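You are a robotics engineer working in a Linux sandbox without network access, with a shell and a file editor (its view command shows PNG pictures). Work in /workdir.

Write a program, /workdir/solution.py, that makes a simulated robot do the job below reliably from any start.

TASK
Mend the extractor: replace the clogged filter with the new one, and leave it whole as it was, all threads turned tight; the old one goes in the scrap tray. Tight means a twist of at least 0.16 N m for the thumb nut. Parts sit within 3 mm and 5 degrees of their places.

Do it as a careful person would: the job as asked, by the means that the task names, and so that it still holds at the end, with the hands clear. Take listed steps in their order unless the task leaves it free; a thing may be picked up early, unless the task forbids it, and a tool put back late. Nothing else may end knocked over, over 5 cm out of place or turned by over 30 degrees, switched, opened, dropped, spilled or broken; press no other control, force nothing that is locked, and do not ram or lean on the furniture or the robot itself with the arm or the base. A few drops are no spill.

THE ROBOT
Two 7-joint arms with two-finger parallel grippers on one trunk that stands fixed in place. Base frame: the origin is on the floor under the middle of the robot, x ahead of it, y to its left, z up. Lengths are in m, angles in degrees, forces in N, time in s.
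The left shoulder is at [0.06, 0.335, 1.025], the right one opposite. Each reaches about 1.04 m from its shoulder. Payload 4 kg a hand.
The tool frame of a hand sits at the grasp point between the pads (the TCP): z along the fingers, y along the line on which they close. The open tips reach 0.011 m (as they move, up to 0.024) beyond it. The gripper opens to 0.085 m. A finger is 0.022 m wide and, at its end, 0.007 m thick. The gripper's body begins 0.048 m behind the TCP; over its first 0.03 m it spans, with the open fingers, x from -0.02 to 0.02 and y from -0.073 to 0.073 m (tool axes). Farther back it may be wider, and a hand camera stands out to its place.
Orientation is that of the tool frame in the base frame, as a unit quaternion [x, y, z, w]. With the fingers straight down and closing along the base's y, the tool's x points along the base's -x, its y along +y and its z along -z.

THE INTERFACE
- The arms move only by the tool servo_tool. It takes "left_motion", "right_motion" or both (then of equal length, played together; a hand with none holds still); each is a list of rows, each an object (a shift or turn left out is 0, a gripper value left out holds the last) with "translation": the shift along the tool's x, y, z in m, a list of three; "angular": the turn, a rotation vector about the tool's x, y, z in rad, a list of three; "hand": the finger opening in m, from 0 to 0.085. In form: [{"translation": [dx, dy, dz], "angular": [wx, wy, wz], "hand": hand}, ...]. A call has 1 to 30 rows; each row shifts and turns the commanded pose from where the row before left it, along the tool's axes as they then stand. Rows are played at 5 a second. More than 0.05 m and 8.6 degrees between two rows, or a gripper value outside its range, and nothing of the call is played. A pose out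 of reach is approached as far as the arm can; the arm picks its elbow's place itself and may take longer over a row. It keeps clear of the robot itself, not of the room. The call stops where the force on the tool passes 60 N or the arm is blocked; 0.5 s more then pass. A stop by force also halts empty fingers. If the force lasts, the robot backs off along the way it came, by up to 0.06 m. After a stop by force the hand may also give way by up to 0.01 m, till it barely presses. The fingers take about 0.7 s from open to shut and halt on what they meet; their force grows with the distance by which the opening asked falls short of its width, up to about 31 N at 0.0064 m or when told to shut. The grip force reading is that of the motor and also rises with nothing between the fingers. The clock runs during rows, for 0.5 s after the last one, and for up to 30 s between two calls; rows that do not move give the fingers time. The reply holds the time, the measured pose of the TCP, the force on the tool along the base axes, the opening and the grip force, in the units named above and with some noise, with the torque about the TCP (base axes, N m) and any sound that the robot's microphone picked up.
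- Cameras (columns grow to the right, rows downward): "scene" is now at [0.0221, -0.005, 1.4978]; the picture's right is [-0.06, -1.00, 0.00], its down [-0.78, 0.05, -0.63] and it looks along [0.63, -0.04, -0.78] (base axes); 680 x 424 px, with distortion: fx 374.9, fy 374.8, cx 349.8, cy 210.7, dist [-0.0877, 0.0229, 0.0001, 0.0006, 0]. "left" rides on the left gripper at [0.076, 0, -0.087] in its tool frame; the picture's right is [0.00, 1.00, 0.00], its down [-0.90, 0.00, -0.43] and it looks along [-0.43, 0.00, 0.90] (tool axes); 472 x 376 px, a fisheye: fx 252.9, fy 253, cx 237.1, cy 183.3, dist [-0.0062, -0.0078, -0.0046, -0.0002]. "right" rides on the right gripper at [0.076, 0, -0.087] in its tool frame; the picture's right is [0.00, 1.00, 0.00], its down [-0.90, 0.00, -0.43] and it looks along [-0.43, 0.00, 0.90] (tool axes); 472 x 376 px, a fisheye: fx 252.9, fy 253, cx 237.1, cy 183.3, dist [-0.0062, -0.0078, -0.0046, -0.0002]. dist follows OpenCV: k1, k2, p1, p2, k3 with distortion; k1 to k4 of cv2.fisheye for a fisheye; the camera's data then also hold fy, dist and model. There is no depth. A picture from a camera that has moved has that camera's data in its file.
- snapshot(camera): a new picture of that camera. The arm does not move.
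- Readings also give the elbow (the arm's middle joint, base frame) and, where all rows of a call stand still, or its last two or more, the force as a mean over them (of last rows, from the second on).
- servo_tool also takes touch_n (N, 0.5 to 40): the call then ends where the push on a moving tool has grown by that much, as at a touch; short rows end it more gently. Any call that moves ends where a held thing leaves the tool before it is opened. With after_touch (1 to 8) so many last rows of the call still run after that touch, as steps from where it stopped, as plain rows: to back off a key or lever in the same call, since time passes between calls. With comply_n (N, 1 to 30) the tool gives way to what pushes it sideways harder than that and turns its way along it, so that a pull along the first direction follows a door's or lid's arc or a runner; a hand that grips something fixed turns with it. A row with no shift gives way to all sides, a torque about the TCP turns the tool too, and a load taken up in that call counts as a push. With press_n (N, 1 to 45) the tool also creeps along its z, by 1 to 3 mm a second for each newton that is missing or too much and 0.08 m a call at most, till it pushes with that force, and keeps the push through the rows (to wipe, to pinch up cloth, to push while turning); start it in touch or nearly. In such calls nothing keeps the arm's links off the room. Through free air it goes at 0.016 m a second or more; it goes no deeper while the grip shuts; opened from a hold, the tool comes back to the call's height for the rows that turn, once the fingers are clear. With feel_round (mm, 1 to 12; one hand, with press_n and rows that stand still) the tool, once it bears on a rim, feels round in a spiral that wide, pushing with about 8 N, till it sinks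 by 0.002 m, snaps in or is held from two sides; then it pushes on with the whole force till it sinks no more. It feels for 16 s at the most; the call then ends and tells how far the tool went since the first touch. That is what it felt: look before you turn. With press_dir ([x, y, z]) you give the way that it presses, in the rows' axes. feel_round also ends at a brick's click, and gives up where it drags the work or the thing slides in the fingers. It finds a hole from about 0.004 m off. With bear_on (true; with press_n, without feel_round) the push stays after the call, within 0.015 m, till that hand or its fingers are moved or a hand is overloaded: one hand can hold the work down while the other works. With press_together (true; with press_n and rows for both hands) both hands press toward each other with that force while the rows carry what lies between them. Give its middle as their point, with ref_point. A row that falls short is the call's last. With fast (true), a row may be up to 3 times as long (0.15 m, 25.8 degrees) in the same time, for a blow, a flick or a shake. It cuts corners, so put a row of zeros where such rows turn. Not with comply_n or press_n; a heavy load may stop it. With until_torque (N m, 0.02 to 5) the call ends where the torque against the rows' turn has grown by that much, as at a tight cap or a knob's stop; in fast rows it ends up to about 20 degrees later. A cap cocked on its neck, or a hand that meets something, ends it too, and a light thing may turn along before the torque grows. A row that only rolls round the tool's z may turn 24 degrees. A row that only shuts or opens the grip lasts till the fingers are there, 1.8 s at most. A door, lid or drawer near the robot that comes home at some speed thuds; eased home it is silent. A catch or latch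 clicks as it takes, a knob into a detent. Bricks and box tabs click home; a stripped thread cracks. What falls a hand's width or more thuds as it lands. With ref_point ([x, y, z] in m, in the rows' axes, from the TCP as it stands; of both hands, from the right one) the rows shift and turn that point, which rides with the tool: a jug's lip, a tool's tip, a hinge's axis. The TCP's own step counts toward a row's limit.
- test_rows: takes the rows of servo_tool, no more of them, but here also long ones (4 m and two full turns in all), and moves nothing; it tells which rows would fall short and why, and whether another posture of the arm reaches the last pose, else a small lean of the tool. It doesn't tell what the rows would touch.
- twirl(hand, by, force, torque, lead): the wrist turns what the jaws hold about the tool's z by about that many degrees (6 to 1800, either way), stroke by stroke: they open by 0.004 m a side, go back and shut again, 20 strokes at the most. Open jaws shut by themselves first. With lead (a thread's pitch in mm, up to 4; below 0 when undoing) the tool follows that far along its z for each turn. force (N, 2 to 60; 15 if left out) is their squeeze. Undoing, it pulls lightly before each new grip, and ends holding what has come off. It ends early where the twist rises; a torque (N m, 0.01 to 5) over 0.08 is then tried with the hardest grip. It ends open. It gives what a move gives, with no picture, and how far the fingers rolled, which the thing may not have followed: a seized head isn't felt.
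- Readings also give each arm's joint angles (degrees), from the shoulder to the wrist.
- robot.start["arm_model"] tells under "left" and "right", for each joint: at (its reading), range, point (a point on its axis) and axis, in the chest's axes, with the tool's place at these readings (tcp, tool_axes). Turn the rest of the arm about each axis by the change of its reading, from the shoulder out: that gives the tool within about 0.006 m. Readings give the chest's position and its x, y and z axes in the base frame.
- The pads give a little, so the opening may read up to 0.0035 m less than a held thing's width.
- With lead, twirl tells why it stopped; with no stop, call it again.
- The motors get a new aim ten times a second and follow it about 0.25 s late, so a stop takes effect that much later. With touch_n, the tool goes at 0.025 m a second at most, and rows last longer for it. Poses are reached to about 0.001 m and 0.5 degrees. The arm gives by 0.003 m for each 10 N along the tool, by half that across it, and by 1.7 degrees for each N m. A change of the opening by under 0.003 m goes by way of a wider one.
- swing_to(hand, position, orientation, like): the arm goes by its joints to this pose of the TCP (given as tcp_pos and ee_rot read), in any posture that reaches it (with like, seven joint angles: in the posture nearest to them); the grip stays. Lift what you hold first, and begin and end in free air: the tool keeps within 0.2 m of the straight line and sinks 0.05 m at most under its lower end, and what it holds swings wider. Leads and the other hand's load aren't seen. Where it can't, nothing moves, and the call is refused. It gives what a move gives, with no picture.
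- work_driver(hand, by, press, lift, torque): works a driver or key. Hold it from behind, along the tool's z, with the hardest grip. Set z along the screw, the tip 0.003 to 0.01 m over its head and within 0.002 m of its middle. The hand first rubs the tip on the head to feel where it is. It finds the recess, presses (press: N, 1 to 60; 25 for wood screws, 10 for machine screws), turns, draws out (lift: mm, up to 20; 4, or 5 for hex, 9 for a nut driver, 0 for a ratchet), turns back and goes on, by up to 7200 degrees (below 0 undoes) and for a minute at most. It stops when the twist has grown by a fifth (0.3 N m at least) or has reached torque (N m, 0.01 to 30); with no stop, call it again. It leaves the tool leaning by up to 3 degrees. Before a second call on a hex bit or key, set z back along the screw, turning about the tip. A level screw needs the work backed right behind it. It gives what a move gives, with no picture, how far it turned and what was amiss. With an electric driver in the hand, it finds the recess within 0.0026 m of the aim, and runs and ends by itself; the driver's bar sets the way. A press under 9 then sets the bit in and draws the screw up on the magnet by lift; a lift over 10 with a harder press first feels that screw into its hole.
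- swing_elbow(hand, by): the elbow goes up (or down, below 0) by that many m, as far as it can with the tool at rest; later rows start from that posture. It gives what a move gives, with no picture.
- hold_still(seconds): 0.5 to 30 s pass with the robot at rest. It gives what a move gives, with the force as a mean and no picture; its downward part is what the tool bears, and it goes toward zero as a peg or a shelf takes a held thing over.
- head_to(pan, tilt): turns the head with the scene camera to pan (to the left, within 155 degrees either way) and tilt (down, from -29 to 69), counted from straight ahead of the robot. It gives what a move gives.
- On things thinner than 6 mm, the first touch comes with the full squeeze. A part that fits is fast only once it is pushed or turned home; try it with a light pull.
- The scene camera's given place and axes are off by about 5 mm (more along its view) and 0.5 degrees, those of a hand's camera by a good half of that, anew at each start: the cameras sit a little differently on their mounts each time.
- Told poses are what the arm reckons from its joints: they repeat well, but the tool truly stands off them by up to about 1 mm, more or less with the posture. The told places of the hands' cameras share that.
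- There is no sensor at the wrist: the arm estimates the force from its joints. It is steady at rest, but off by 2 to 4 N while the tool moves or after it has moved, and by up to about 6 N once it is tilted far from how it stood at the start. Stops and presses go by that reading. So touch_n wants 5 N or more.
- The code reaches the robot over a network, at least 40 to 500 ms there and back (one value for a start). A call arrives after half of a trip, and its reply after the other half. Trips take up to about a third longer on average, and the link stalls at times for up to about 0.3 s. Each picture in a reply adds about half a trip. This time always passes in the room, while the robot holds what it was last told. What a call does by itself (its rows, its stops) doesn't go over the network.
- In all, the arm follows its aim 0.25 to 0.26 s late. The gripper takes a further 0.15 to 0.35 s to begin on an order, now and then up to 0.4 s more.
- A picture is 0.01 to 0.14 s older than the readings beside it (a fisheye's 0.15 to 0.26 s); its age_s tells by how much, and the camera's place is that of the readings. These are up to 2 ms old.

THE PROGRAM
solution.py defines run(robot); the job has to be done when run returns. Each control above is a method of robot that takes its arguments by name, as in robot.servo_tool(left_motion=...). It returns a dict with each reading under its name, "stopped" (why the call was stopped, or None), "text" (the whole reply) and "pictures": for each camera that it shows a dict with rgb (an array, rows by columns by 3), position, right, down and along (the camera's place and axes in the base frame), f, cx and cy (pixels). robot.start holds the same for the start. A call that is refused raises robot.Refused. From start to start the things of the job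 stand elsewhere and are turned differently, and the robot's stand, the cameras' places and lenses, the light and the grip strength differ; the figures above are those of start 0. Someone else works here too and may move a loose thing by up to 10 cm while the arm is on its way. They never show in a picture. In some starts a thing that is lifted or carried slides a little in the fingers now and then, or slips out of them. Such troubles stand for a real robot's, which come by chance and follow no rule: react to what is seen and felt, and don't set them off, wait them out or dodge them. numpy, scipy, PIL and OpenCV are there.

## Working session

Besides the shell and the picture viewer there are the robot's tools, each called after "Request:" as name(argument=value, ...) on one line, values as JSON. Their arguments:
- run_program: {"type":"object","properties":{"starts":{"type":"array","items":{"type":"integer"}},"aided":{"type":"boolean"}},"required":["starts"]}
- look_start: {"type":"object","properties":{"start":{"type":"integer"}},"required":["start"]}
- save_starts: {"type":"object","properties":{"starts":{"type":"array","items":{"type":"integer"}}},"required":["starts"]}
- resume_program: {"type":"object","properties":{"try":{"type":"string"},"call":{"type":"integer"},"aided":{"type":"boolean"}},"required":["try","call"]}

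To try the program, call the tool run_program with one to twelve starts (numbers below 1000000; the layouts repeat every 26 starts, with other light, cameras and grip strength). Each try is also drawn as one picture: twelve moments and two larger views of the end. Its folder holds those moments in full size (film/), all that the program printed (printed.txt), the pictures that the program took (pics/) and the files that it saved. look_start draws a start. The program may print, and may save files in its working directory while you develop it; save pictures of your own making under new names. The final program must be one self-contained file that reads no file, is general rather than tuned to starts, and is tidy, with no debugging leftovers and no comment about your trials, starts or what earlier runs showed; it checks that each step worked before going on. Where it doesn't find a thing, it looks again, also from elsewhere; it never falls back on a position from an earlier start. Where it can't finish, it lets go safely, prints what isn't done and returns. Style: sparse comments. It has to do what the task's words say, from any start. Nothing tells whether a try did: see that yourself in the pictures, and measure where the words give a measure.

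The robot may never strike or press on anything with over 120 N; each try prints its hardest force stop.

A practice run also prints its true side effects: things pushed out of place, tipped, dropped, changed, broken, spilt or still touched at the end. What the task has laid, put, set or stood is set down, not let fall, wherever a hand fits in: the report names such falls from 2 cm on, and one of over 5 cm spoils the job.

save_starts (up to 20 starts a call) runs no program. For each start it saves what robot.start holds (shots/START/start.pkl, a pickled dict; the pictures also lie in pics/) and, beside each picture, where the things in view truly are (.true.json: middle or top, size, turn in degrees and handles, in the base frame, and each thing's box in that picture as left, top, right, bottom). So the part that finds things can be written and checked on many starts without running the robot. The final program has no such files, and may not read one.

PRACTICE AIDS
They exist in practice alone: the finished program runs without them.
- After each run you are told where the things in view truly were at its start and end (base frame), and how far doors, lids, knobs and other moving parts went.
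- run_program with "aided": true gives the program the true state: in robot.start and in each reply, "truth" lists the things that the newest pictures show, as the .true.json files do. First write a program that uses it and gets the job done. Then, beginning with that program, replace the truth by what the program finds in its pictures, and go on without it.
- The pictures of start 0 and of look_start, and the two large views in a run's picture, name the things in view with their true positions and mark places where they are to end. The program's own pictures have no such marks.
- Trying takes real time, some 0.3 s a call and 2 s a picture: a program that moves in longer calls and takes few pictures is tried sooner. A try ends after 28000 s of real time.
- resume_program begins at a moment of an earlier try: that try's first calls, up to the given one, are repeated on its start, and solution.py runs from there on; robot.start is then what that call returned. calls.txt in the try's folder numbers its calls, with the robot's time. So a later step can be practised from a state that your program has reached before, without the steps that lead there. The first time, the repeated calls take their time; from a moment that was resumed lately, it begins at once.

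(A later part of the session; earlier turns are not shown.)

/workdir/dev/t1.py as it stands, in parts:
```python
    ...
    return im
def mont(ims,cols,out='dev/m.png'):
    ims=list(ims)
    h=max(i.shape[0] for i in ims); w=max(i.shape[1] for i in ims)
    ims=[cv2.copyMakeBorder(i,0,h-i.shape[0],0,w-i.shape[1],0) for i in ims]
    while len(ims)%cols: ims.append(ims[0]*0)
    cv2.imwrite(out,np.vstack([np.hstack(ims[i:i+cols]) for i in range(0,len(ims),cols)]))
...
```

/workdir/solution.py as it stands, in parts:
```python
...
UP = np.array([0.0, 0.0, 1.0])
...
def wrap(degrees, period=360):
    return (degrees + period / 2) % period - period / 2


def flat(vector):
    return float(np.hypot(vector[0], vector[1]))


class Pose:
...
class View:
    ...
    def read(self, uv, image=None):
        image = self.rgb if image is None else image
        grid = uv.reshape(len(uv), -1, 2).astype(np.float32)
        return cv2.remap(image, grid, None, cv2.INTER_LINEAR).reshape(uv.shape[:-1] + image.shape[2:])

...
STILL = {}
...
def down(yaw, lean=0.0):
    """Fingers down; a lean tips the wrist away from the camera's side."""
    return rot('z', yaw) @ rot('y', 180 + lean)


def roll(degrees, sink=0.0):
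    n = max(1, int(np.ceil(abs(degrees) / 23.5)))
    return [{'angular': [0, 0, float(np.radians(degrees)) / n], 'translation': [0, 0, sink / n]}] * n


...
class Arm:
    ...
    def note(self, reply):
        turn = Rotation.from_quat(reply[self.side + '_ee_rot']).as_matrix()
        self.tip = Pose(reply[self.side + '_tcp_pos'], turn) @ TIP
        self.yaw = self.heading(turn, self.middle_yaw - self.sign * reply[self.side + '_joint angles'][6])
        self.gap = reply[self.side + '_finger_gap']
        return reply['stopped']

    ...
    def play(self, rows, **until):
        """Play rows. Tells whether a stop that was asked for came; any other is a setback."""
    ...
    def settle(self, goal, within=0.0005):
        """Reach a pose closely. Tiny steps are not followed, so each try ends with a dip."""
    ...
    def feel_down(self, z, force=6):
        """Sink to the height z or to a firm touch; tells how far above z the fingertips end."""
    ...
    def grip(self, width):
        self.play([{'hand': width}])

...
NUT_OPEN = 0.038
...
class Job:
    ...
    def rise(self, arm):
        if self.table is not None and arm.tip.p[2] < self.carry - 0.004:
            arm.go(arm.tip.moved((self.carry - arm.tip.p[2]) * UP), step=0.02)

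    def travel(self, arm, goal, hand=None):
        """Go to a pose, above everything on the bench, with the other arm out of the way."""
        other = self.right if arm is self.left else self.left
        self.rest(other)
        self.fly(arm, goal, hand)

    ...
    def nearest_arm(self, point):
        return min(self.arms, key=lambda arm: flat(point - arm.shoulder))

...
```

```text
truly, parts that move: pink mailer left front ear turns from 90 (shut) to 0 (open) degrees: -0 at the start, -0 to -0 on the way, -0 at the end; pink mailer left inner wall turns from 90 (shut) to 0 (open) degrees: -0 at the start, -0 to -0 on the way, -0 at the end; pink mailer left wall top turns from 90 (shut) to 0 (open) degrees: -0 at the start, -0 to -0 on the way, -0 at the end; pink mailer left outer wall turns from 90 (shut) to 0 (open) degrees: -0 at the start, -0 to -0 on the way, -0 at the end; pink mailer front wall turns from 90 (shut) to 0 (open) degrees: 0 at the start, 0 to 0 on the way, 0 at the end; pink mailer left back ear turns from 90 (shut) to 0 (open) degrees: 0 at the start, 0 to 0 on the way, 0 at the end; pink mailer left lid wing turns from 90 (shut) to 0 (open) degrees: 0 at the start, 0 to 0 on the way, 0 at the end
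Done: find the parts.
Done: calibrate the right camera.
Done: calibrate the left camera.
Done: take off the left thumb nut.
Done: take off the right thumb nut.
Done: take off the guard.
Done: put the clogged filter in the scrap tray.
Done: fit the new filter.
Done: fit the guard.
Done: fit and tighten the right thumb nut.
Done: fit and tighten the left thumb nut.
Done: see that the clogged filter is still in the scrap tray.
Done: clear the left hand.
Done: clear the right hand.

start 319: the program ran to its end; ended at 950 s after 415 calls; force stops 0; side effects: none; picture: runs/030_start319/film.png
truly, at the start (base frame, m): new filter middle [0.75, -0.286, 0.752], turned 127.0 degrees; filter guard middle [0.698, -0.055, 0.83], turned -90.0 degrees; thumb nut middle [0.698, 0.018, 0.831], turned -90.0 degrees; thumb nut middle [0.698, -0.128, 0.831], turned -90.0 degrees; clogged filter middle [0.698, -0.055, 0.804], turned -90.0 degrees; scrap top [0.709, 0.152, 0.744], turned -104.0 degrees; fume extractor middle [0.698, -0.055, 0.787], turned -90.0 degrees; scrap tray middle [0.709, 0.152, 0.755], turned -104.0 degrees; pink mailer left inner wall middle [0.648, -0.49, 0.741], turned to -0.0 degrees (shut 90.0, open 0.0); green lead middle [0.573, 0.422, 0.742]; pink mailer left wall top middle [0.648, -0.52, 0.741], turned to -0.0 degrees (shut 90.0, open 0.0); pink mailer left front ear middle [0.57, -0.56, 0.741], turned to -0.0 degrees (shut 90.0, open 0.0)
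truly, at the end (base frame, m): new filter middle [0.697, -0.055, 0.804], turned -90.0 degrees; filter guard middle [0.698, -0.054, 0.83], turned -90.0 degrees; thumb nut middle [0.697, 0.018, 0.831], turned -106.0 degrees; thumb nut middle [0.698, -0.128, 0.831], turned -53.0 degrees; clogged filter middle [0.698, 0.155, 0.756], turned -103.0 degrees; scrap top [0.709, 0.152, 0.744], turned -104.0 degrees; green lead middle [0.573, 0.422, 0.742]; green plug middle [0.551, 0.544, 0.746], turned -86.0 degrees; pink mailer left front ear middle [0.57, -0.56, 0.741], turned to -0.0 degrees (shut 90.0, open 0.0); green plug middle [0.595, 0.544, 0.746], turned -98.0 degrees; pink mailer left inner wall middle [0.648, -0.49, 0.741], turned to -0.0 degrees (shut 90.0, open 0.0); red lead middle [0.673, 0.422, 0.742]; pink mailer left wall top middle [0.648, -0.52, 0.741], turned to -0.0 degrees (shut 90.0, open 0.0); red plug middle [0.651, 0.544, 0.746], turned -82.0 degrees; pink mailer left outer wall middle [0.648, -0.551, 0.741], turned to -0.0 degrees (shut 90.0, open 0.0); pink mailer front wall middle [0.569, -0.665, 0.741], turned to 0.0 degrees (shut 90.0, open 0.0)
truly, parts that move: pink mailer left inner wall turns from 90 (shut) to 0 (open) degrees: -0 at the start, -0 to -0 on the way, -0 at the end; pink mailer left wall top turns from 90 (shut) to 0 (open) degrees: -0 at the start, -0 to -0 on the way, -0 at the end; pink mailer left front ear turns from 90 (shut) to 0 (open) degrees: -0 at the start, -0 to -0 on the way, -0 at the end; pink mailer left outer wall turns from 90 (shut) to 0 (open) degrees: -0 at the start, -0 to -0 on the way, -0 at the end; pink mailer front wall turns from 90 (shut) to 0 (open) degrees: 0 at the start, 0 to 0 on the way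, 0 at the end; pink mailer left back ear turns from 90 (shut) to 0 (open) degrees: 0 at the start, 0 to 0 on the way, 0 at the end; pink mailer left lid wing turns from 90 (shut) to 0 (open) degrees: 0 at the start, 0 to 0 on the way, 0 at the end
Done: find the parts.
Done: calibrate the right camera.
Done: calibrate the left camera.
Done: take off the left thumb nut.
Done: take off the right thumb nut.
Done: take off the guard.
Done: put the clogged filter in the scrap tray.
Done: fit the new filter.
Done: fit the guard.
Done: fit and tighten the right thumb nut.
Done: fit and tighten the left thumb nut.
Done: see that the clogged filter is still in the scrap tray.
Done: clear the left hand.
Done: clear the right hand.

start 320: the program ran to its end; ended at 961 s after 413 calls; force stops 0; side effects: none; picture: runs/030_start320/film.png
truly, at the start (base frame, m): new filter middle [0.643, -0.341, 0.752], turned -37.0 degrees; filter guard middle [0.698, -0.055, 0.83], turned -90.0 degrees; thumb nut middle [0.698, 0.018, 0.831], turned -90.0 degrees; thumb nut middle [0.698, -0.128, 0.831], turned -90.0 degrees; clogged filter middle [0.698, -0.055, 0.804], turned -90.0 degrees; scrap top [0.705, 0.133, 0.744], turned -89.0 degrees; pink mailer left inner wall middle [0.648, -0.49, 0.741], turned to -0.0 degrees (shut 90.0, open 0.0); pink mailer left front ear middle [0.57, -0.56, 0.741], turned to -0.0 degrees (shut 90.0, open 0.0); pink mailer left wall top middle [0.648, -0.52, 0.741], turned to -0.0 degrees (shut 90.0, open 0.0); pink mailer left outer wall middle [0.648, -0.551, 0.741], turned to -0.0 degrees (shut 90.0, open 0.0); fume extractor middle [0.698, -0.055, 0.787], turned -90.0 degrees
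truly, at the end (base frame, m): new filter middle [0.697, -0.054, 0.804], turned -90.0 degrees; filter guard middle [0.698, -0.054, 0.83], turned -90.0 degrees; thumb nut middle [0.697, 0.018, 0.831], turned -141.0 degrees; thumb nut middle [0.697, -0.128, 0.831], turned -49.0 degrees; clogged filter middle [0.694, 0.132, 0.756], turned -89.0 degrees; scrap top [0.705, 0.133, 0.744], turned -89.0 degrees; green lead middle [0.573, 0.422, 0.742]; green plug middle [0.551, 0.544, 0.746], turned -86.0 degrees; pink mailer left front ear middle [0.57, -0.56, 0.741], turned to -0.0 degrees (shut 90.0, open 0.0); green plug middle [0.595, 0.544, 0.746], turned -98.0 degrees; pink mailer left inner wall middle [0.648, -0.49, 0.741], turned to -0.0 degrees (shut 90.0, open 0.0); red lead middle [0.673, 0.422, 0.742]; pink mailer left wall top middle [0.648, -0.52, 0.741], turned to -0.0 degrees (shut 90.0, open 0.0); red plug middle [0.651, 0.544, 0.746], turned -82.0 degrees; pink mailer left outer wall middle [0.648, -0.551, 0.741], turned to -0.0 degrees (shut 90.0, open 0.0); pink mailer front wall middle [0.569, -0.665, 0.741], turned to 0.0 degrees (shut 90.0, open 0.0)
truly, parts that move: pink mailer left inner wall turns from 90 (shut) to 0 (open) degrees: -0 at the start, -0 to -0 on the way, -0 at the end; pink mailer left front ear turns from 90 (shut) to 0 (open) degrees: -0 at the start, -0 to -0 on the way, -0 at the end; pink mailer left wall top turns from 90 (shut) to 0 (open) degrees: -0 at the start, -0 to -0 on the way, -0 at the end; pink mailer left outer wall turns from 90 (shut) to 0 (open) degrees: -0 at the start, -0 to -0 on the way, -0 at the end; pink mailer front wall turns from 90 (shut) to 0 (open) degrees: 0 at the start, 0 to 0 on the way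, 0 at the end; pink mailer left back ear turns from 90 (shut) to 0 (open) degrees: 0 at the start, 0 to 0 on the way, 0 at the end; pink mailer left lid wing turns from 90 (shut) to 0 (open) degrees: 0 at the start, 0 to 0 on the way, 0 at the end; pink mailer back wall turns from 90 (shut) to 0 (open) degrees: -0 at the start, -0 to -0 on the way, -0 at the end
Done: find the parts.
Done: calibrate the right camera.
Done: calibrate the left camera.
Done: take off the left thumb nut.
Done: take off the right thumb nut.
Done: take off the guard.
Done: put the clogged filter in the scrap tray.
Done: fit the new filter.
Done: fit the guard.
Done: fit and tighten the right thumb nut.
Done: fit and tighten the left thumb nut.
Done: see that the clogged filter is still in the scrap tray.
Done: clear the left hand.
Done: clear the right hand.

start 321: the program ran to its end; ended at 957 s after 422 calls; force stops 0; side effects: none; picture: runs/030_start321/film.png
truly, at the start (base frame, m): new filter middle [0.603, -0.299, 0.752], turned 10.0 degrees; filter guard middle [0.648, -0.055, 0.83], turned -90.0 degrees; thumb nut middle [0.648, 0.018, 0.831], turned -90.0 degrees; thumb nut middle [0.648, -0.128, 0.831], turned -90.0 degrees; clogged filter middle [0.648, -0.055, 0.804], turned -90.0 degrees; scrap top [0.687, 0.148, 0.744], turned -85.0 degrees; scrap tray middle [0.687, 0.148, 0.755], turned -85.0 degrees; fume extractor middle [0.648, -0.055, 0.787], turned -90.0 degrees; green lead middle [0.523, 0.422, 0.742]; red lead middle [0.623, 0.422, 0.742]; pink mailer left inner wall middle [0.598, -0.49, 0.741], turned to -0.0 degrees (shut 90.0, open 0.0)
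truly, at the end (base frame, m): new filter middle [0.647, -0.056, 0.804], turned 90.0 degrees; filter guard middle [0.647, -0.056, 0.83], turned -90.0 degrees; thumb nut middle [0.647, 0.018, 0.831], turned -44.0 degrees; thumb nut middle [0.647, -0.128, 0.831], turned -47.0 degrees; clogged filter middle [0.675, 0.147, 0.756], turned -85.0 degrees; scrap top [0.687, 0.148, 0.744], turned -85.0 degrees; green lead middle [0.523, 0.422, 0.742]; green plug middle [0.501, 0.544, 0.746], turned -86.0 degrees; green plug middle [0.545, 0.544, 0.746], turned -98.0 degrees; pink mailer left front ear middle [0.52, -0.56, 0.741], turned to -0.0 degrees (shut 90.0, open 0.0); pink mailer left inner wall middle [0.598, -0.49, 0.741], turned to -0.0 degrees (shut 90.0, open 0.0); red lead middle [0.623, 0.422, 0.742]; pink mailer left wall top middle [0.598, -0.52, 0.741], turned to -0.0 degrees (shut 90.0, open 0.0); red plug middle [0.601, 0.544, 0.746], turned -82.0 degrees; pink mailer left outer wall middle [0.598, -0.551, 0.741], turned to -0.0 degrees (shut 90.0, open 0.0); red plug middle [0.645, 0.544, 0.746], turned -96.0 degrees
truly, parts that move: pink mailer left inner wall turns from 90 (shut) to 0 (open) degrees: -0 at the start, -0 to -0 on the way, -0 at the end; pink mailer left front ear turns from 90 (shut) to 0 (open) degrees: -0 at the start, -0 to -0 on the way, -0 at the end; pink mailer left wall top turns from 90 (shut) to 0 (open) degrees: -0 at the start, -0 to -0 on the way, -0 at the end; pink mailer left outer wall turns from 90 (shut) to 0 (open) degrees: -0 at the start, -0 to -0 on the way, -0 at the end; pink mailer front wall turns from 90 (shut) to 0 (open) degrees: 0 at the start, 0 to 0 on the way, 0 at the end; pink mailer left back ear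 turns from 90 (shut) to 0 (open) degrees: 0 at the start, 0 to 0 on the way, 0 at the end; pink mailer left lid wing turns from 90 (shut) to 0 (open) degrees: 0 at the start, 0 to 0 on the way, 0 at the end
Done: find the parts.
Done: calibrate the right camera.
Done: calibrate the left camera.
Done: take off the left thumb nut.
Done: take off the right thumb nut.
Done: take off the guard.
Done: put the clogged filter in the scrap tray.
Done: fit the new filter.
Done: fit the guard.
Done: fit and tighten the right thumb nut.
Done: fit and tighten the left thumb nut.
Done: see that the clogged filter is still in the scrap tray.
Done: clear the left hand.
Done: clear the right hand.

start 322: the program ran to its end; ended at 1005 s after 411 calls; force stops 0; side effects: none; picture: runs/030_start322/film.png
truly, at the start (base frame, m): new filter middle [0.644, -0.257, 0.752], turned -132.0 degrees; filter guard middle [0.648, -0.055, 0.83], turned -90.0 degrees; thumb nut middle [0.648, 0.018, 0.831], turned -90.0 degrees; thumb nut middle [0.648, -0.128, 0.831], turned -90.0 degrees; clogged filter middle [0.648, -0.055, 0.804], turned -90.0 degrees; scrap top [0.576, 0.166, 0.744], turned -89.0 degrees; scrap tray middle [0.576, 0.166, 0.755], turned -89.0 degrees; fume extractor middle [0.648, -0.055, 0.787], turned -90.0 degrees; pink mailer left inner wall middle [0.598, -0.49, 0.741], turned to -0.0 degrees (shut 90.0, open 0.0); green lead middle [0.523, 0.422, 0.742]
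truly, at the end (base frame, m): new filter middle [0.647, -0.055, 0.804], turned -90.0 degrees; filter guard middle [0.647, -0.054, 0.83], turned -90.0 degrees; thumb nut middle [0.647, 0.018, 0.831], turned -45.0 degrees; thumb nut middle [0.647, -0.128, 0.831], turned -48.0 degrees; clogged filter middle [0.564, 0.166, 0.756], turned -89.0 degrees; scrap top [0.576, 0.166, 0.744], turned -89.0 degrees; green lead middle [0.523, 0.422, 0.742]; green plug middle [0.501, 0.544, 0.746], turned -86.0 degrees; green plug middle [0.545, 0.544, 0.746], turned -98.0 degrees; pink mailer left front ear middle [0.52, -0.56, 0.741], turned to -0.0 degrees (shut 90.0, open 0.0); pink mailer left inner wall middle [0.598, -0.49, 0.741], turned to -0.0 degrees (shut 90.0, open 0.0); red lead middle [0.623, 0.422, 0.742]; pink mailer left wall top middle [0.598, -0.52, 0.741], turned to -0.0 degrees (shut 90.0, open 0.0); red plug middle [0.601, 0.544, 0.746], turned -82.0 degrees; pink mailer left outer wall middle [0.598, -0.551, 0.741], turned to -0.0 degrees (shut 90.0, open 0.0); red plug middle [0.645, 0.544, 0.746], turned -96.0 degrees
truly, parts that move: pink mailer left inner wall turns from 90 (shut) to 0 (open) degrees: -0 at the start, -0 to -0 on the way, -0 at the end; pink mailer left front ear turns from 90 (shut) to 0 (open) degrees: -0 at the start, -0 to -0 on the way, -0 at the end; pink mailer left wall top turns from 90 (shut) to 0 (open) degrees: -0 at the start, -0 to -0 on the way, -0 at the end; pink mailer left outer wall turns from 90 (shut) to 0 (open) degrees: -0 at the start, -0 to -0 on the way, -0 at the end; pink mailer front wall turns from 90 (shut) to 0 (open) degrees: 0 at the start, 0 to 0 on the way, 0 at the end; pink mailer left back ear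 turns from 90 (shut) to 0 (open) degrees: 0 at the start, 0 to 0 on the way, 0 at the end; pink mailer left lid wing turns from 90 (shut) to 0 (open) degrees: 0 at the start, 0 to 0 on the way, 0 at the end
Done: find the parts.
Done: calibrate the right camera.
Done: calibrate the left camera.
Done: take off the left thumb nut.
Done: take off the right thumb nut.
Done: take off the guard.
Done: put the clogged filter in the scrap tray.
Done: fit the new filter.
Done: fit the guard.
Done: fit and tighten the right thumb nut.
Done: fit and tighten the left thumb nut.
Done: see that the clogged filter is still in the scrap tray.
Done: clear the left hand.
Done: clear the right hand.

start 323: the program ran to its end; ended at 955 s after 436 calls; force stops 0; side effects: none; picture: runs/030_start323/film.png
truly, at the start (base frame, m): new filter middle [0.587, -0.255, 0.752], turned 91.0 degrees; filter guard middle [0.598, 0.045, 0.83], turned -90.0 degrees; thumb nut middle [0.598, 0.118, 0.831], turned -90.0 degrees; thumb nut middle [0.598, -0.028, 0.831], turned -90.0 degrees; clogged filter middle [0.598, 0.045, 0.804], turned -90.0 degrees; scrap top [0.683, 0.256, 0.744], turned -97.0 degrees; fume extractor middle [0.598, 0.045, 0.787], turned -90.0 degrees; pink mailer left inner wall middle [0.548, -0.39, 0.741], turned to -0.0 degrees (shut 90.0, open 0.0); pink mailer left wall top middle [0.548, -0.42, 0.741], turned to -0.0 degrees (shut 90.0, open 0.0); pink mailer left outer wall middle [0.548, -0.451, 0.741], turned to -0.0 degrees (shut 90.0, open 0.0); pink mailer left front ear middle [0.47, -0.459, 0.741], turned to -0.0 degrees (shut 90.0, open 0.0); pink mailer left back ear middle [0.626, -0.46, 0.741], turned to 0.0 degrees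 (shut 90.0, open 0.0); scrap tray middle [0.683, 0.256, 0.755], turned -97.0 degrees; pink mailer left lid wing middle [0.707, -0.467, 0.741], turned to 0.0 degrees (shut 90.0, open 0.0)
truly, at the end (base frame, m): new filter middle [0.598, 0.047, 0.804], turned 91.0 degrees; filter guard middle [0.598, 0.047, 0.83], turned -89.0 degrees; thumb nut middle [0.596, 0.119, 0.831], turned -59.0 degrees; thumb nut middle [0.599, -0.027, 0.831], turned -25.0 degrees; clogged filter middle [0.671, 0.257, 0.756], turned -98.0 degrees; scrap top [0.683, 0.256, 0.744], turned -97.0 degrees; pink mailer left front ear middle [0.47, -0.459, 0.741], turned to -0.0 degrees (shut 90.0, open 0.0); green lead middle [0.473, 0.522, 0.742]; pink mailer left inner wall middle [0.548, -0.39, 0.741], turned to -0.0 degrees (shut 90.0, open 0.0); pink mailer left wall top middle [0.548, -0.42, 0.741], turned to -0.0 degrees (shut 90.0, open 0.0); pink mailer left outer wall middle [0.548, -0.451, 0.741], turned to -0.0 degrees (shut 90.0, open 0.0); pink mailer front wall middle [0.469, -0.565, 0.741], turned to 0.0 degrees (shut 90.0, open 0.0); red lead middle [0.573, 0.522, 0.742]; pink mailer middle [0.548, -0.565, 0.741], turned -90.0 degrees; pink mailer left back ear middle [0.626, -0.46, 0.741], turned to 0.0 degrees (shut 90.0, open 0.0); green plug middle [0.451, 0.644, 0.746], turned -86.0 degrees
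truly, parts that move: pink mailer left inner wall turns from 90 (shut) to 0 (open) degrees: -0 at the start, -0 to -0 on the way, -0 at the end; pink mailer left wall top turns from 90 (shut) to 0 (open) degrees: -0 at the start, -0 to -0 on the way, -0 at the end; pink mailer left outer wall turns from 90 (shut) to 0 (open) degrees: -0 at the start, -0 to -0 on the way, -0 at the end; pink mailer left front ear turns from 90 (shut) to 0 (open) degrees: -0 at the start, -0 to -0 on the way, -0 at the end; pink mailer left back ear turns from 90 (shut) to 0 (open) degrees: 0 at the start, 0 to 0 on the way, 0 at the end; pink mailer left lid wing turns from 90 (shut) to 0 (open) degrees: 0 at the start, 0 to 0 on the way, 0 at the end; pink mailer front wall turns from 90 (shut) to 0 (open) degrees: 0 at the start, 0 to 0 on the way, 0 at the end; pink mailer back wall turns from 90 (shut) to 0 (open) degrees: -0 at the start, -0 to -0 on the way, -0 at the end
Done: find the parts.
Done: calibrate the left camera.
Done: calibrate the right camera.
Done: take off the left thumb nut.
Done: take off the right thumb nut.
Done: take off the guard.
Done: put the clogged filter in the scrap tray.
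Done: fit the new filter.
Done: fit the guard.
Done: fit and tighten the right thumb nut.
Done: fit and tighten the left thumb nut.
Done: see that the clogged filter is still in the scrap tray.
Done: clear the left hand.
Done: clear the right hand.
```

```bash
cd /workdir; md5sum solution.py; ls runs/030_start313 runs/030_start313/film; head -5 runs/030_start313/calls.txt; grep -c . runs/030_start313/calls.txt; grep -n twirl runs/030_start3*/calls.txt | cut -c1-220; grep -h 'Trying\|While\|Not done' runs/030_start3*/printed.txt
```

```text
2b4709ac98dde7824e932f7633f8f43d  solution.py
runs/030_start313:
calls.txt
film
film.png
pics
printed.txt
solution.py

runs/030_start313/film:
00_0s.png
01_24s.png
02_61s.png
03_99s.png
04_143s.png
05_211s.png
06_289s.png
07_399s.png
08_496s.png
09_614s.png
10_865s.png
11_921s.png
1 3.2 s servo_tool
2 6.3 s servo_tool
3 7.4 s head_to
4 7.5 s snapshot
5 15.6 s servo_tool
432
runs/030_start312/calls.txt:319:319 701.0 s twirl
runs/030_start312/calls.txt:401:401 882.3 s twirl
runs/030_start313/calls.txt:319:319 656.1 s twirl
runs/030_start313/calls.txt:337:337 714.5 s twirl
runs/030_start313/calls.txt:419:419 900.6 s twirl
runs/030_start314/calls.txt:334:334 799.8 s twirl
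runs/030_start314/calls.txt:414:414 1012.8 s twirl
runs/030_start315/calls.txt:408:408 898.2 s twirl
runs/030_start315/calls.txt:423:423 947.8 s twirl
runs/030_start315/calls.txt:501:501 1149.3 s twirl
runs/030_start316/calls.txt:321:321 749.4 s twirl
runs/030_start316/calls.txt:405:405 973.0 s twirl
runs/030_start317/calls.txt:324:324 750.5 s twirl
runs/030_start317/calls.txt:403:403 945.3 s twirl
runs/030_start318/calls.txt:320:320 842.4 s twirl
runs/030_start318/calls.txt:373:373 976.4 s twirl
runs/030_start318/calls.txt:395:395 1083.4 s twirl
runs/030_start319/calls.txt:320:320 713.8 s twirl
runs/030_start319/calls.txt:379:379 853.2 s twirl
runs/030_start319/calls.txt:402:402 929.6 s twirl
runs/030_start320/calls.txt:319:319 726.8 s twirl
runs/030_start320/calls.txt:400:400 939.4 s twirl
runs/030_start321/calls.txt:330:330 738.1 s twirl
runs/030_start321/calls.txt:409:409 934.8 s twirl
runs/030_start322/calls.txt:321:321 776.2 s twirl
runs/030_start322/calls.txt:398:398 980.1 s twirl
runs/030_start323/calls.txt:335:335 730.0 s twirl
runs/030_start323/calls.txt:423:423 933.1 s twirl
Trying to fit the new filter: the new filter slipped out of the fingers
Trying to fit the guard: the guard slipped out of the fingers
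Trying to fit and tighten the right thumb nut: the thumb nut is no longer there
```

```bash
cd /workdir; cp solution.py dev/final_030.py; python - <<'E'
import cv2,glob,numpy as np
ims=[]
for d in sorted(glob.glob('runs/030_start3*')):
    f=sorted(glob.glob(d+'/film/*.png'))[-1]; im=cv2.imread(f); h,w=im.shape[:2]
    im=cv2.resize(im[int(h*.12):int(h*.72),int(w*.15):int(w*.85)],None,fx=1.0*680/w,fy=1.0*680/w,interpolation=cv2.INTER_CUBIC)
    cv2.putText(im,d[-3:],(5,20),0,0.6,(0,160,0),2); ims.append(im)
cv2.imwrite('dev/m.png',np.vstack([np.hstack(ims[i:i+3]) for i in range(0,12,3)]))
E
cat dev/z_far.py | head -40
```

```text
def _far(robot):
    job = Job(robot); rng = np.random.default_rng(int(1e4 * sum(robot.start['left_tcp_pos'])))
    for aim, *step in job.steps():
        if aim.startswith('take off'): break
        job.persist(aim, *step)
    arm, new = job.right, job.new
    for dist in (0.75, 0.785, 0.81):
        def push():
            job.locate(arm, new)
            new.grasps = lambda place: [(p, c) for p, c in Filter.grasps(new, place) if c > 20 and 150 < p.tilt < 152]
            try: job.pick(arm, new)
            finally: del new.grasps
            arm.reaches = lambda pts, m=0: np.abs(np.linalg.norm(pts[..., :2] - arm.shoulder[:2], axis=-1) - dist) < 0.006
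            try: spots = list(job.free_spots(arm, new))
            finally: del arm.reaches
            spots = [s for s in spots if -0.45 < s[1] < -0.15] or spots
            out = spots[0] - arm.shoulder
            target = Pose(spots[0] + 0.012 * UP, rot('z', 90 + np.degrees(np.arctan2(out[1], out[0])) + rng.uniform(-12, 12)))
            print('far to', _ps(target))
            return job.set_down(arm, target, (0, 180))
        def fetch():
            job.locate(arm, new); job.pick(arm, new, job.filter_seat()); w = arm.width
            print('   fetched with', w, 'lean', 180 - arm.tip.tilt, 'held', _ps(arm.held))
            job.put_aside(arm)
            return w < 0.02
        if not job.persist('push', push) or not job.persist('fetch', fetch): break
    job.recover(); job.overview()
def run(robot):
    try: _far(_Robot(robot))
    except Exception: _w(traceback.format_exc()); raise
```

View /workdir/dev/m.png

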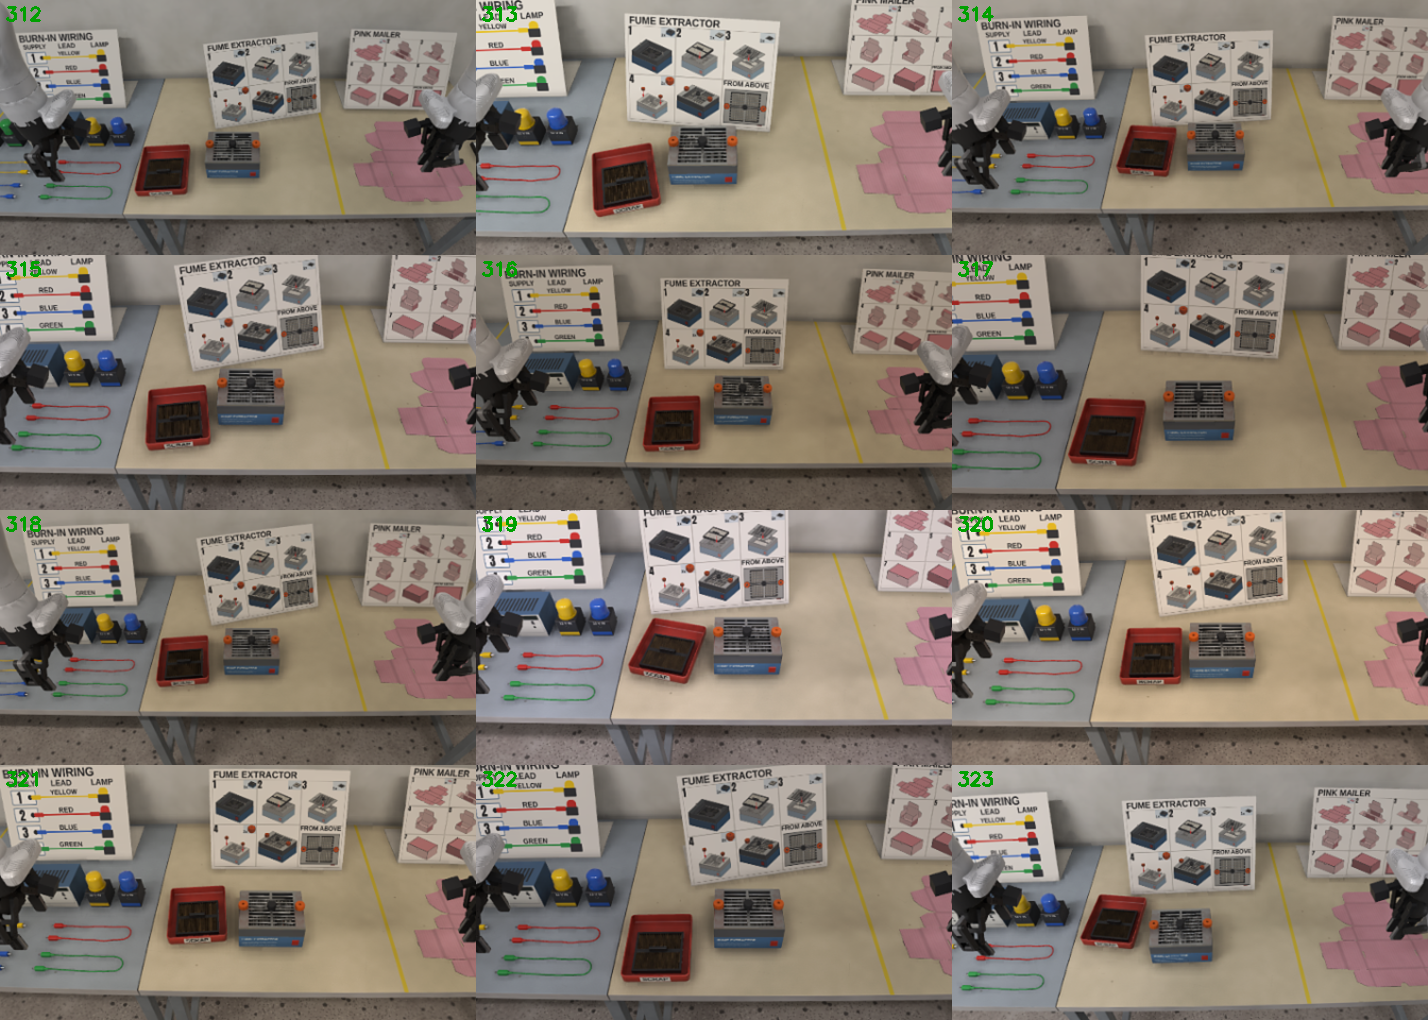

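```bash
cd /workdir; cat > dev/z_torque.py <<'E'


def run(robot):
    start = dict(robot.hold_still(seconds=0.5)); start['pictures'] = {}
    for side in ('left', 'right'):
        start['pictures'][side] = robot.snapshot(camera=side)['pictures'][side]
    class R:
        def __getattr__(s, k): return getattr(robot, k)
    r = R(); r.start = start
    job = Job(r); job.table = 0.74
    robot.head_to(pan=0, tilt=50)
    truth = robot.snapshot(camera='scene')['truth']
    nuts = [np.array(t['centre']) for t in truth if t['name'] == 'thumb nut']
    for c in nuts:
        arm = job.nearest_arm(c); top = c + 0.009 * UP
        def yaw():
            T = [t for t in robot.snapshot(camera=arm.side)['truth'] if t['name'] == 'thumb nut']
            return min(T, key=lambda t: flat(t['centre'] - c))['yaw']
        y = arm.middle_yaw + 60
        job.travel(arm, Pose(top + 0.008 * UP, down(y)), NUT_OPEN)
        arm.settle(Pose(top + 0.004 * UP, down(y)), 0.001)
        arm.feel_down(top[2] - 0.013, 7); arm.settle(Pose(top - 0.013 * UP, down(y)), 0.0008)
        arm.play(roll(-4) + roll(4) + [STILL] * 3)
        t0 = robot.hold_still(seconds=1.0)[arm.side + '_torque'][2]; y0 = yaw()
        arm.grip(0.0); out = []
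        for k in range(10):
            arm.play(roll(1.5) + [STILL])
            t = robot.hold_still(seconds=0.5)[arm.side + '_torque'][2]
            out.append('%.2f:%d' % (t0 - t, wrap(y0 - yaw())))
        print(arm.side, np.round(c, 3), 'zero', t0, 'twist:turn', *out)
        arm.grip(NUT_OPEN); job.rise(arm)
E
cat dev/final_030.py dev/z_torque.py > solution.py; python -m py_compile solution.py; tail -qn1 runs/030_start31[346]/calls.txt runs/030_start320/calls.txt
```

```text
432 920.8 s servo_tool
427 1035.5 s servo_tool
418 994.7 s servo_tool
413 961.0 s servo_tool
```

Request:
resume_program(try="030_start316", call=418, aided=true)

```text
start 316: the program ran to its end; ended at 1091 s after 86 calls; force stops 0; side effects: none; picture: runs/031_start316/film.png
truly, at the start (base frame, m): new filter middle [0.71, -0.299, 0.752], turned -6.0 degrees; filter guard middle [0.698, -0.055, 0.83], turned -90.0 degrees; thumb nut middle [0.698, 0.018, 0.831], turned -90.0 degrees; thumb nut middle [0.698, -0.128, 0.831], turned -90.0 degrees; clogged filter middle [0.698, -0.055, 0.804], turned -90.0 degrees; scrap top [0.629, 0.15, 0.744], turned -87.0 degrees; scrap tray middle [0.629, 0.15, 0.755], turned -87.0 degrees; pink mailer left inner wall middle [0.648, -0.49, 0.741], turned to -0.0 degrees (shut 90.0, open 0.0); fume extractor middle [0.698, -0.055, 0.787], turned -90.0 degrees; pink mailer left wall top middle [0.648, -0.52, 0.741], turned to -0.0 degrees (shut 90.0, open 0.0); pink mailer left front ear middle [0.57, -0.56, 0.741], turned to -0.0 degrees (shut 90.0, open 0.0); pink mailer left outer wall middle [0.648, -0.551, 0.741], turned to -0.0 degrees (shut 90.0, open 0.0); green lead middle [0.573, 0.422, 0.742]; pink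 mailer left back ear middle [0.726, -0.56, 0.741], turned to 0.0 degrees (shut 90.0, open 0.0); red lead middle [0.673, 0.422, 0.742]; pink mailer front wall middle [0.569, -0.665, 0.741], turned to 0.0 degrees (shut 90.0, open 0.0)
truly, at the end (base frame, m): new filter middle [0.697, -0.055, 0.804], turned -91.0 degrees; filter guard middle [0.697, -0.055, 0.83], turned -90.0 degrees; thumb nut middle [0.697, 0.018, 0.831], turned 149.0 degrees; thumb nut middle [0.696, -0.128, 0.831], turned -55.0 degrees; clogged filter middle [0.618, 0.15, 0.756], turned -88.0 degrees; scrap top [0.629, 0.15, 0.744], turned -87.0 degrees; fume extractor middle [0.697, -0.055, 0.787], turned -90.0 degrees; leaflet middle [0.978, 0.0, 0.873], turned -90.0 degrees; green lead middle [0.573, 0.422, 0.742]; scrap tray middle [0.629, 0.15, 0.755], turned -87.0 degrees; green plug middle [0.551, 0.544, 0.746], turned -86.0 degrees; green plug middle [0.595, 0.544, 0.746], turned -98.0 degrees; red lead middle [0.673, 0.422, 0.742]; red plug middle [0.651, 0.544, 0.746], turned -82.0 degrees; pink mailer left inner wall middle [0.648, -0.49, 0.741], turned to -0.0 degrees (shut 90.0, open 0.0); red plug middle [0.695, 0.544, 0.746], turned -96.0 degrees
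truly, parts that move: pink mailer left inner wall turns from 90 (shut) to 0 (open) degrees: -0 at the start, -0 to -0 on the way, -0 at the end; pink mailer left wall top turns from 90 (shut) to 0 (open) degrees: -0 at the start, -0 to -0 on the way, -0 at the end; pink mailer left front ear turns from 90 (shut) to 0 (open) degrees: -0 at the start, -0 to -0 on the way, -0 at the end; pink mailer left outer wall turns from 90 (shut) to 0 (open) degrees: -0 at the start, -0 to -0 on the way, -0 at the end; pink mailer left back ear turns from 90 (shut) to 0 (open) degrees: 0 at the start, 0 to 0 on the way, 0 at the end; pink mailer front wall turns from 90 (shut) to 0 (open) degrees: 0 at the start, 0 to 0 on the way, 0 at the end; pink mailer left lid wing turns from 90 (shut) to 0 (open) degrees: 0 at the start, 0 to 0 on the way, 0 at the end; pink mailer back wall turns from 90 (shut) to 0 (open) degrees: -0 at the start, -0 to -0 on the way, -0 at the end
left [0.697 0.018 0.831] zero 0.07 twist:turn -0.21:0 -0.22:1 -0.12:1 -0.04:1 -0.11:1 -0.04:1 0.00:2 0.03:2 -0.10:2 -0.05:2
right [ 0.697 -0.128  0.831] zero 0.04 twist:turn -0.05:1 -0.09:2 -0.09:3 -0.07:4 -0.10:5 -0.17:6 -0.23:7 -0.09:8 0.00:9 -0.08:10
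```

```bash
cd /workdir; python - <<'E'
s=open('dev/z_torque.py').read()
a=s.index("        for k in range(10):"); b=s.index("        arm.grip(NUT_OPEN); job.rise")
s=s[:a]+"""        print(arm.side, np.round(c, 3), 'zero', t0, 'yaw', y0)
        for step, n in ((-8, 10), (5, 26)):
            out = []
            for k in range(n):
                rep = robot.servo_tool(**{arm.side + '_motion': roll(step / 2) * 2 + [STILL] * 4}); arm.note(rep)
                out.append('%d/%d:%.2f' % (wrap(y - arm.yaw), wrap(y0 - yaw()), rep[arm.side + '_torque'][2]))
            print('  hand/nut:tz', *out)
"""+s[b:]
open('dev/z_torque.py','w').write(s)
E
cat dev/final_030.py dev/z_torque.py > solution.py; python -m py_compile solution.py
for s in l r; do echo $s stop; grep -h "servo $s 13 {'until_torque'" runs/027*/log.txt runs/029*/log.txt | grep 'torque grew' | sed 's/.* tz \([-0-9.]*\) .*/\1/' | tr '\n' ' '; echo; echo $s free; grep -h "servo $s 13 {'until_torque'" runs/027*/log.txt | grep -v 'torque grew' | sed 's/.* tz \([-0-9.]*\) .*/\1/' | head -40| tr '\n' ' '; echo; done
```

```text
l stop
-0.13 -0.32 -0.33 -0.15 -0.22 -0.21 -0.21 -0.15 0.09 -0.3 -0.21 -0.1 -0.19 -0.32 -0.23 -0.13 
l free
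0.07 -0.06 0.15 0.13 0.0 0.05 0.07 -0.03 -0.03 -0.03 0.07 -0.07 0.09 -0.05 0.0 -0.05 -0.03 -0.01 0.0 -0.03 0.03 -0.12 -0.13 -0.22 0.01 -0.18 0.03 0.0 0.02 0.19 0.11 0.02 0.07 0.06 0.18 0.03 0.1 0.09 0.03 0.12 
r stop
-0.29 -0.34 -0.08 -0.05 -0.14 -0.41 -0.05 -0.27 -0.07 -0.22 -0.37 0.29 0.02 
r free
0.04 -0.01 0.0 -0.03 0.03 -0.06 0.12 -0.23 -0.2 -0.09 -0.13 -0.1 -0.15 -0.09 -0.14 0.0 0.0 0.07 -0.13 -0.02 0.08 -0.02 -0.13 -0.01 -0.03 -0.02 0.06 0.07 -0.03 -0.06 0.05 0.08 0.02 0.01 0.04 -0.19 -0.04 -0.11 -0.11 0.02 
```

Request:
resume_program(try="030_start316", call=418, aided=true)

```text
start 316: the program ran to its end; ended at 1196 s after 170 calls; force stops 0; side effects: none; picture: runs/032_start316/film.png
truly, at the start (base frame, m): new filter middle [0.71, -0.299, 0.752], turned -6.0 degrees; filter guard middle [0.698, -0.055, 0.83], turned -90.0 degrees; thumb nut middle [0.698, 0.018, 0.831], turned -90.0 degrees; thumb nut middle [0.698, -0.128, 0.831], turned -90.0 degrees; clogged filter middle [0.698, -0.055, 0.804], turned -90.0 degrees; scrap top [0.629, 0.15, 0.744], turned -87.0 degrees; scrap tray middle [0.629, 0.15, 0.755], turned -87.0 degrees; pink mailer left inner wall middle [0.648, -0.49, 0.741], turned to -0.0 degrees (shut 90.0, open 0.0); fume extractor middle [0.698, -0.055, 0.787], turned -90.0 degrees; pink mailer left wall top middle [0.648, -0.52, 0.741], turned to -0.0 degrees (shut 90.0, open 0.0); pink mailer left front ear middle [0.57, -0.56, 0.741], turned to -0.0 degrees (shut 90.0, open 0.0); pink mailer left outer wall middle [0.648, -0.551, 0.741], turned to -0.0 degrees (shut 90.0, open 0.0); green lead middle [0.573, 0.422, 0.742]; pink mailer left back ear middle [0.726, -0.56, 0.741], turned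 to 0.0 degrees (shut 90.0, open 0.0); red lead middle [0.673, 0.422, 0.742]; pink mailer front wall middle [0.569, -0.665, 0.741], turned to 0.0 degrees (shut 90.0, open 0.0)
truly, at the end (base frame, m): new filter middle [0.697, -0.055, 0.804], turned -91.0 degrees; filter guard middle [0.697, -0.055, 0.83], turned -90.0 degrees; thumb nut middle [0.697, 0.018, 0.831], turned 136.0 degrees; thumb nut middle [0.697, -0.128, 0.831], turned -60.0 degrees; clogged filter middle [0.618, 0.15, 0.756], turned -88.0 degrees; scrap top [0.629, 0.15, 0.744], turned -87.0 degrees; fume extractor middle [0.697, -0.055, 0.787], turned -90.0 degrees; leaflet middle [0.978, 0.0, 0.873], turned -90.0 degrees; green lead middle [0.573, 0.422, 0.742]; scrap tray middle [0.629, 0.15, 0.755], turned -87.0 degrees; green plug middle [0.551, 0.544, 0.746], turned -86.0 degrees; green plug middle [0.595, 0.544, 0.746], turned -98.0 degrees; red lead middle [0.673, 0.422, 0.742]; red plug middle [0.651, 0.544, 0.746], turned -82.0 degrees; pink mailer left inner wall middle [0.648, -0.49, 0.741], turned to -0.0 degrees (shut 90.0, open 0.0); red plug middle [0.695, 0.544, 0.746], turned -96.0 degrees
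truly, parts that move: pink mailer left inner wall turns from 90 (shut) to 0 (open) degrees: -0 at the start, -0 to -0 on the way, -0 at the end; pink mailer left wall top turns from 90 (shut) to 0 (open) degrees: -0 at the start, -0 to -0 on the way, -0 at the end; pink mailer left front ear turns from 90 (shut) to 0 (open) degrees: -0 at the start, -0 to -0 on the way, -0 at the end; pink mailer left outer wall turns from 90 (shut) to 0 (open) degrees: -0 at the start, -0 to -0 on the way, -0 at the end; pink mailer left back ear turns from 90 (shut) to 0 (open) degrees: 0 at the start, 0 to 0 on the way, 0 at the end; pink mailer front wall turns from 90 (shut) to 0 (open) degrees: 0 at the start, 0 to 0 on the way, 0 at the end
left [0.697 0.018 0.831] zero 0.08 yaw 151.0
  hand/nut:tz -8/-8:0.13 -16/-16:0.17 -24/-24:0.06 -32/-32:0.07 -40/-40:0.09 -48/-48:0.11 -56/-56:0.02 -63/-64:0.12 -72/-72:0.13 -79/-80:0.08
  hand/nut:tz -75/-75:0.08 -70/-70:0.03 -65/-65:0.04 -60/-60:0.15 -55/-55:0.03 -50/-50:0.14 -45/-45:0.06 -40/-40:0.06 -34/-35:0.10 -30/-30:0.07 -25/-25:0.07 -20/-20:0.18 -15/-15:0.12 -10/-10:0.06 -5/-6:0.18 0/-1:0.30 4/0:0.40 9/0:0.09 14/1:0.26 19/4:0.40 24/8:0.22 29/12:0.43 34/15:0.50 39/15:0.24 44/15:0.38 49/16:0.20
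right [ 0.697 -0.128  0.831] zero 0.08 yaw -45.0
  hand/nut:tz -7/-7:0.02 -15/-15:0.16 -23/-23:0.09 -31/-31:0.14 -40/-40:0.07 -47/-47:0.03 -55/-55:0.14 -63/-63:0.08 -71/-71:0.10 -79/-79:0.09
  hand/nut:tz -75/-75:0.04 -69/-69:0.09 -65/-65:0.07 -60/-60:0.02 -55/-55:0.11 -49/-49:0.13 -44/-45:0.11 -40/-40:0.07 -35/-35:0.01 -30/-30:0.03 -25/-25:-0.05 -20/-20:0.06 -15/-15:0.16 -10/-10:0.23 -5/-6:0.25 0/-1:0.33 4/3:0.19 9/7:0.31 14/11:0.16 19/13:0.12 24/14:0.29 29/14:0.09 34/14:0.14 39/14:-0.03 44/14:0.20 49/15:0.27
```

```bash
cd /workdir; python - <<'E'
s=open('dev/z_torque.py').read()
a=s.index("        for step, n in"); b=s.index("        arm.grip(NUT_OPEN); job.rise")
s=s[:a]+"""        def turn(step):
            rep = robot.servo_tool(**{arm.side + '_motion': roll(step) + [STILL] * 3}); arm.note(rep)
            return rep[arm.side + '_torque'][2]
        T, A, ends = [], [], []
        for sweep in range(6):
            turn(-44 - (wrap(y0 - yaw()) if sweep == 0 else ends[-1])); first = wrap(y0 - yaw()); h0 = arm.yaw
            row = []
            for k in range(11): row.append((turn(4), first + wrap(h0 - arm.yaw)))
            T.append([r[0] for r in row]); A.append([r[1] for r in row]); ends.append(wrap(y0 - yaw()))
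        T, A = np.array(T), np.array(A); base = T[:, :4].mean()
        print('  angle', np.round(A.mean(0)).astype(int).tolist(), 'nut ends', ends)
        print('  twist', np.round(T.mean(0) - base, 2).tolist(), 'sd', np.round(T.std(0).mean(), 3))
"""+s[b:]
open('dev/z_torque.py','w').write(s)
E
cat dev/final_030.py dev/z_torque.py > solution.py; python -m py_compile solution.py
```

```text
(no output)
```

Request:
resume_program(try="030_start316", call=418, aided=true)

```text
start 316: the program ran to its end; ended at 1268 s after 196 calls; force stops 0; side effects: none; picture: runs/033_start316/film.png
truly, at the start (base frame, m): new filter middle [0.71, -0.299, 0.752], turned -6.0 degrees; filter guard middle [0.698, -0.055, 0.83], turned -90.0 degrees; thumb nut middle [0.698, 0.018, 0.831], turned -90.0 degrees; thumb nut middle [0.698, -0.128, 0.831], turned -90.0 degrees; clogged filter middle [0.698, -0.055, 0.804], turned -90.0 degrees; scrap top [0.629, 0.15, 0.744], turned -87.0 degrees; scrap tray middle [0.629, 0.15, 0.755], turned -87.0 degrees; pink mailer left inner wall middle [0.648, -0.49, 0.741], turned to -0.0 degrees (shut 90.0, open 0.0); fume extractor middle [0.698, -0.055, 0.787], turned -90.0 degrees; pink mailer left wall top middle [0.648, -0.52, 0.741], turned to -0.0 degrees (shut 90.0, open 0.0); pink mailer left front ear middle [0.57, -0.56, 0.741], turned to -0.0 degrees (shut 90.0, open 0.0); pink mailer left outer wall middle [0.648, -0.551, 0.741], turned to -0.0 degrees (shut 90.0, open 0.0); green lead middle [0.573, 0.422, 0.742]; pink mailer left back ear middle [0.726, -0.56, 0.741], turned to 0.0 degrees (shut 90.0, open 0.0); red lead middle [0.673, 0.422, 0.742]; pink mailer front wall middle [0.569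, -0.665, 0.741], turned to 0.0 degrees (shut 90.0, open 0.0)
truly, at the end (base frame, m): new filter middle [0.697, -0.055, 0.804], turned -90.0 degrees; filter guard middle [0.697, -0.055, 0.83], turned -90.0 degrees; thumb nut middle [0.697, 0.018, 0.831], turned 152.0 degrees; thumb nut middle [0.697, -0.128, 0.831], turned -45.0 degrees; clogged filter middle [0.618, 0.15, 0.756], turned -88.0 degrees; scrap top [0.629, 0.15, 0.744], turned -87.0 degrees; fume extractor middle [0.697, -0.055, 0.787], turned -90.0 degrees; leaflet middle [0.978, 0.0, 0.873], turned -90.0 degrees; green lead middle [0.573, 0.422, 0.742]; scrap tray middle [0.629, 0.15, 0.755], turned -87.0 degrees; green plug middle [0.551, 0.544, 0.746], turned -86.0 degrees; green plug middle [0.595, 0.544, 0.746], turned -98.0 degrees; red lead middle [0.673, 0.422, 0.742]; red plug middle [0.651, 0.544, 0.746], turned -82.0 degrees; pink mailer left inner wall middle [0.648, -0.49, 0.741], turned to -0.0 degrees (shut 90.0, open 0.0); red plug middle [0.695, 0.544, 0.746], turned -96.0 degrees
truly, parts that move: pink mailer left inner wall turns from 90 (shut) to 0 (open) degrees: -0 at the start, -0 to -0 on the way, -0 at the end; pink mailer left wall top turns from 90 (shut) to 0 (open) degrees: -0 at the start, -0 to -0 on the way, -0 at the end; pink mailer left front ear turns from 90 (shut) to 0 (open) degrees: -0 at the start, -0 to -0 on the way, -0 at the end; pink mailer left outer wall turns from 90 (shut) to 0 (open) degrees: -0 at the start, -0 to -0 on the way, -0 at the end; pink mailer left back ear turns from 90 (shut) to 0 (open) degrees: 0 at the start, 0 to 0 on the way, 0 at the end; pink mailer front wall turns from 90 (shut) to 0 (open) degrees: 0 at the start,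 0 to 0 on the way, 0 at the end
left [0.697 0.018 0.831] zero 0.08 yaw 151.0
  angle [-40, -36, -32, -28, -24, -20, -16, -12, -8, -4, 0] nut ends [-1.0, -2.0, -5.0, -5.0, -1.0, -1.0]
  twist [0.01, -0.0, 0.0, -0.01, -0.0, 0.0, 0.02, 0.08, 0.11, 0.14, 0.16] sd 0.064
right [ 0.697 -0.128  0.831] zero 0.07 yaw -45.0
  angle [-39, -35, -31, -27, -23, -19, -15, -11, -7, -3, 1] nut ends [-1.0, -1.0, 0.0, 0.0, 0.0, 0.0]
  twist [0.03, -0.02, -0.01, -0.0, 0.01, 0.02, -0.01, 0.08, 0.01, 0.12, 0.18] sd 0.061
```

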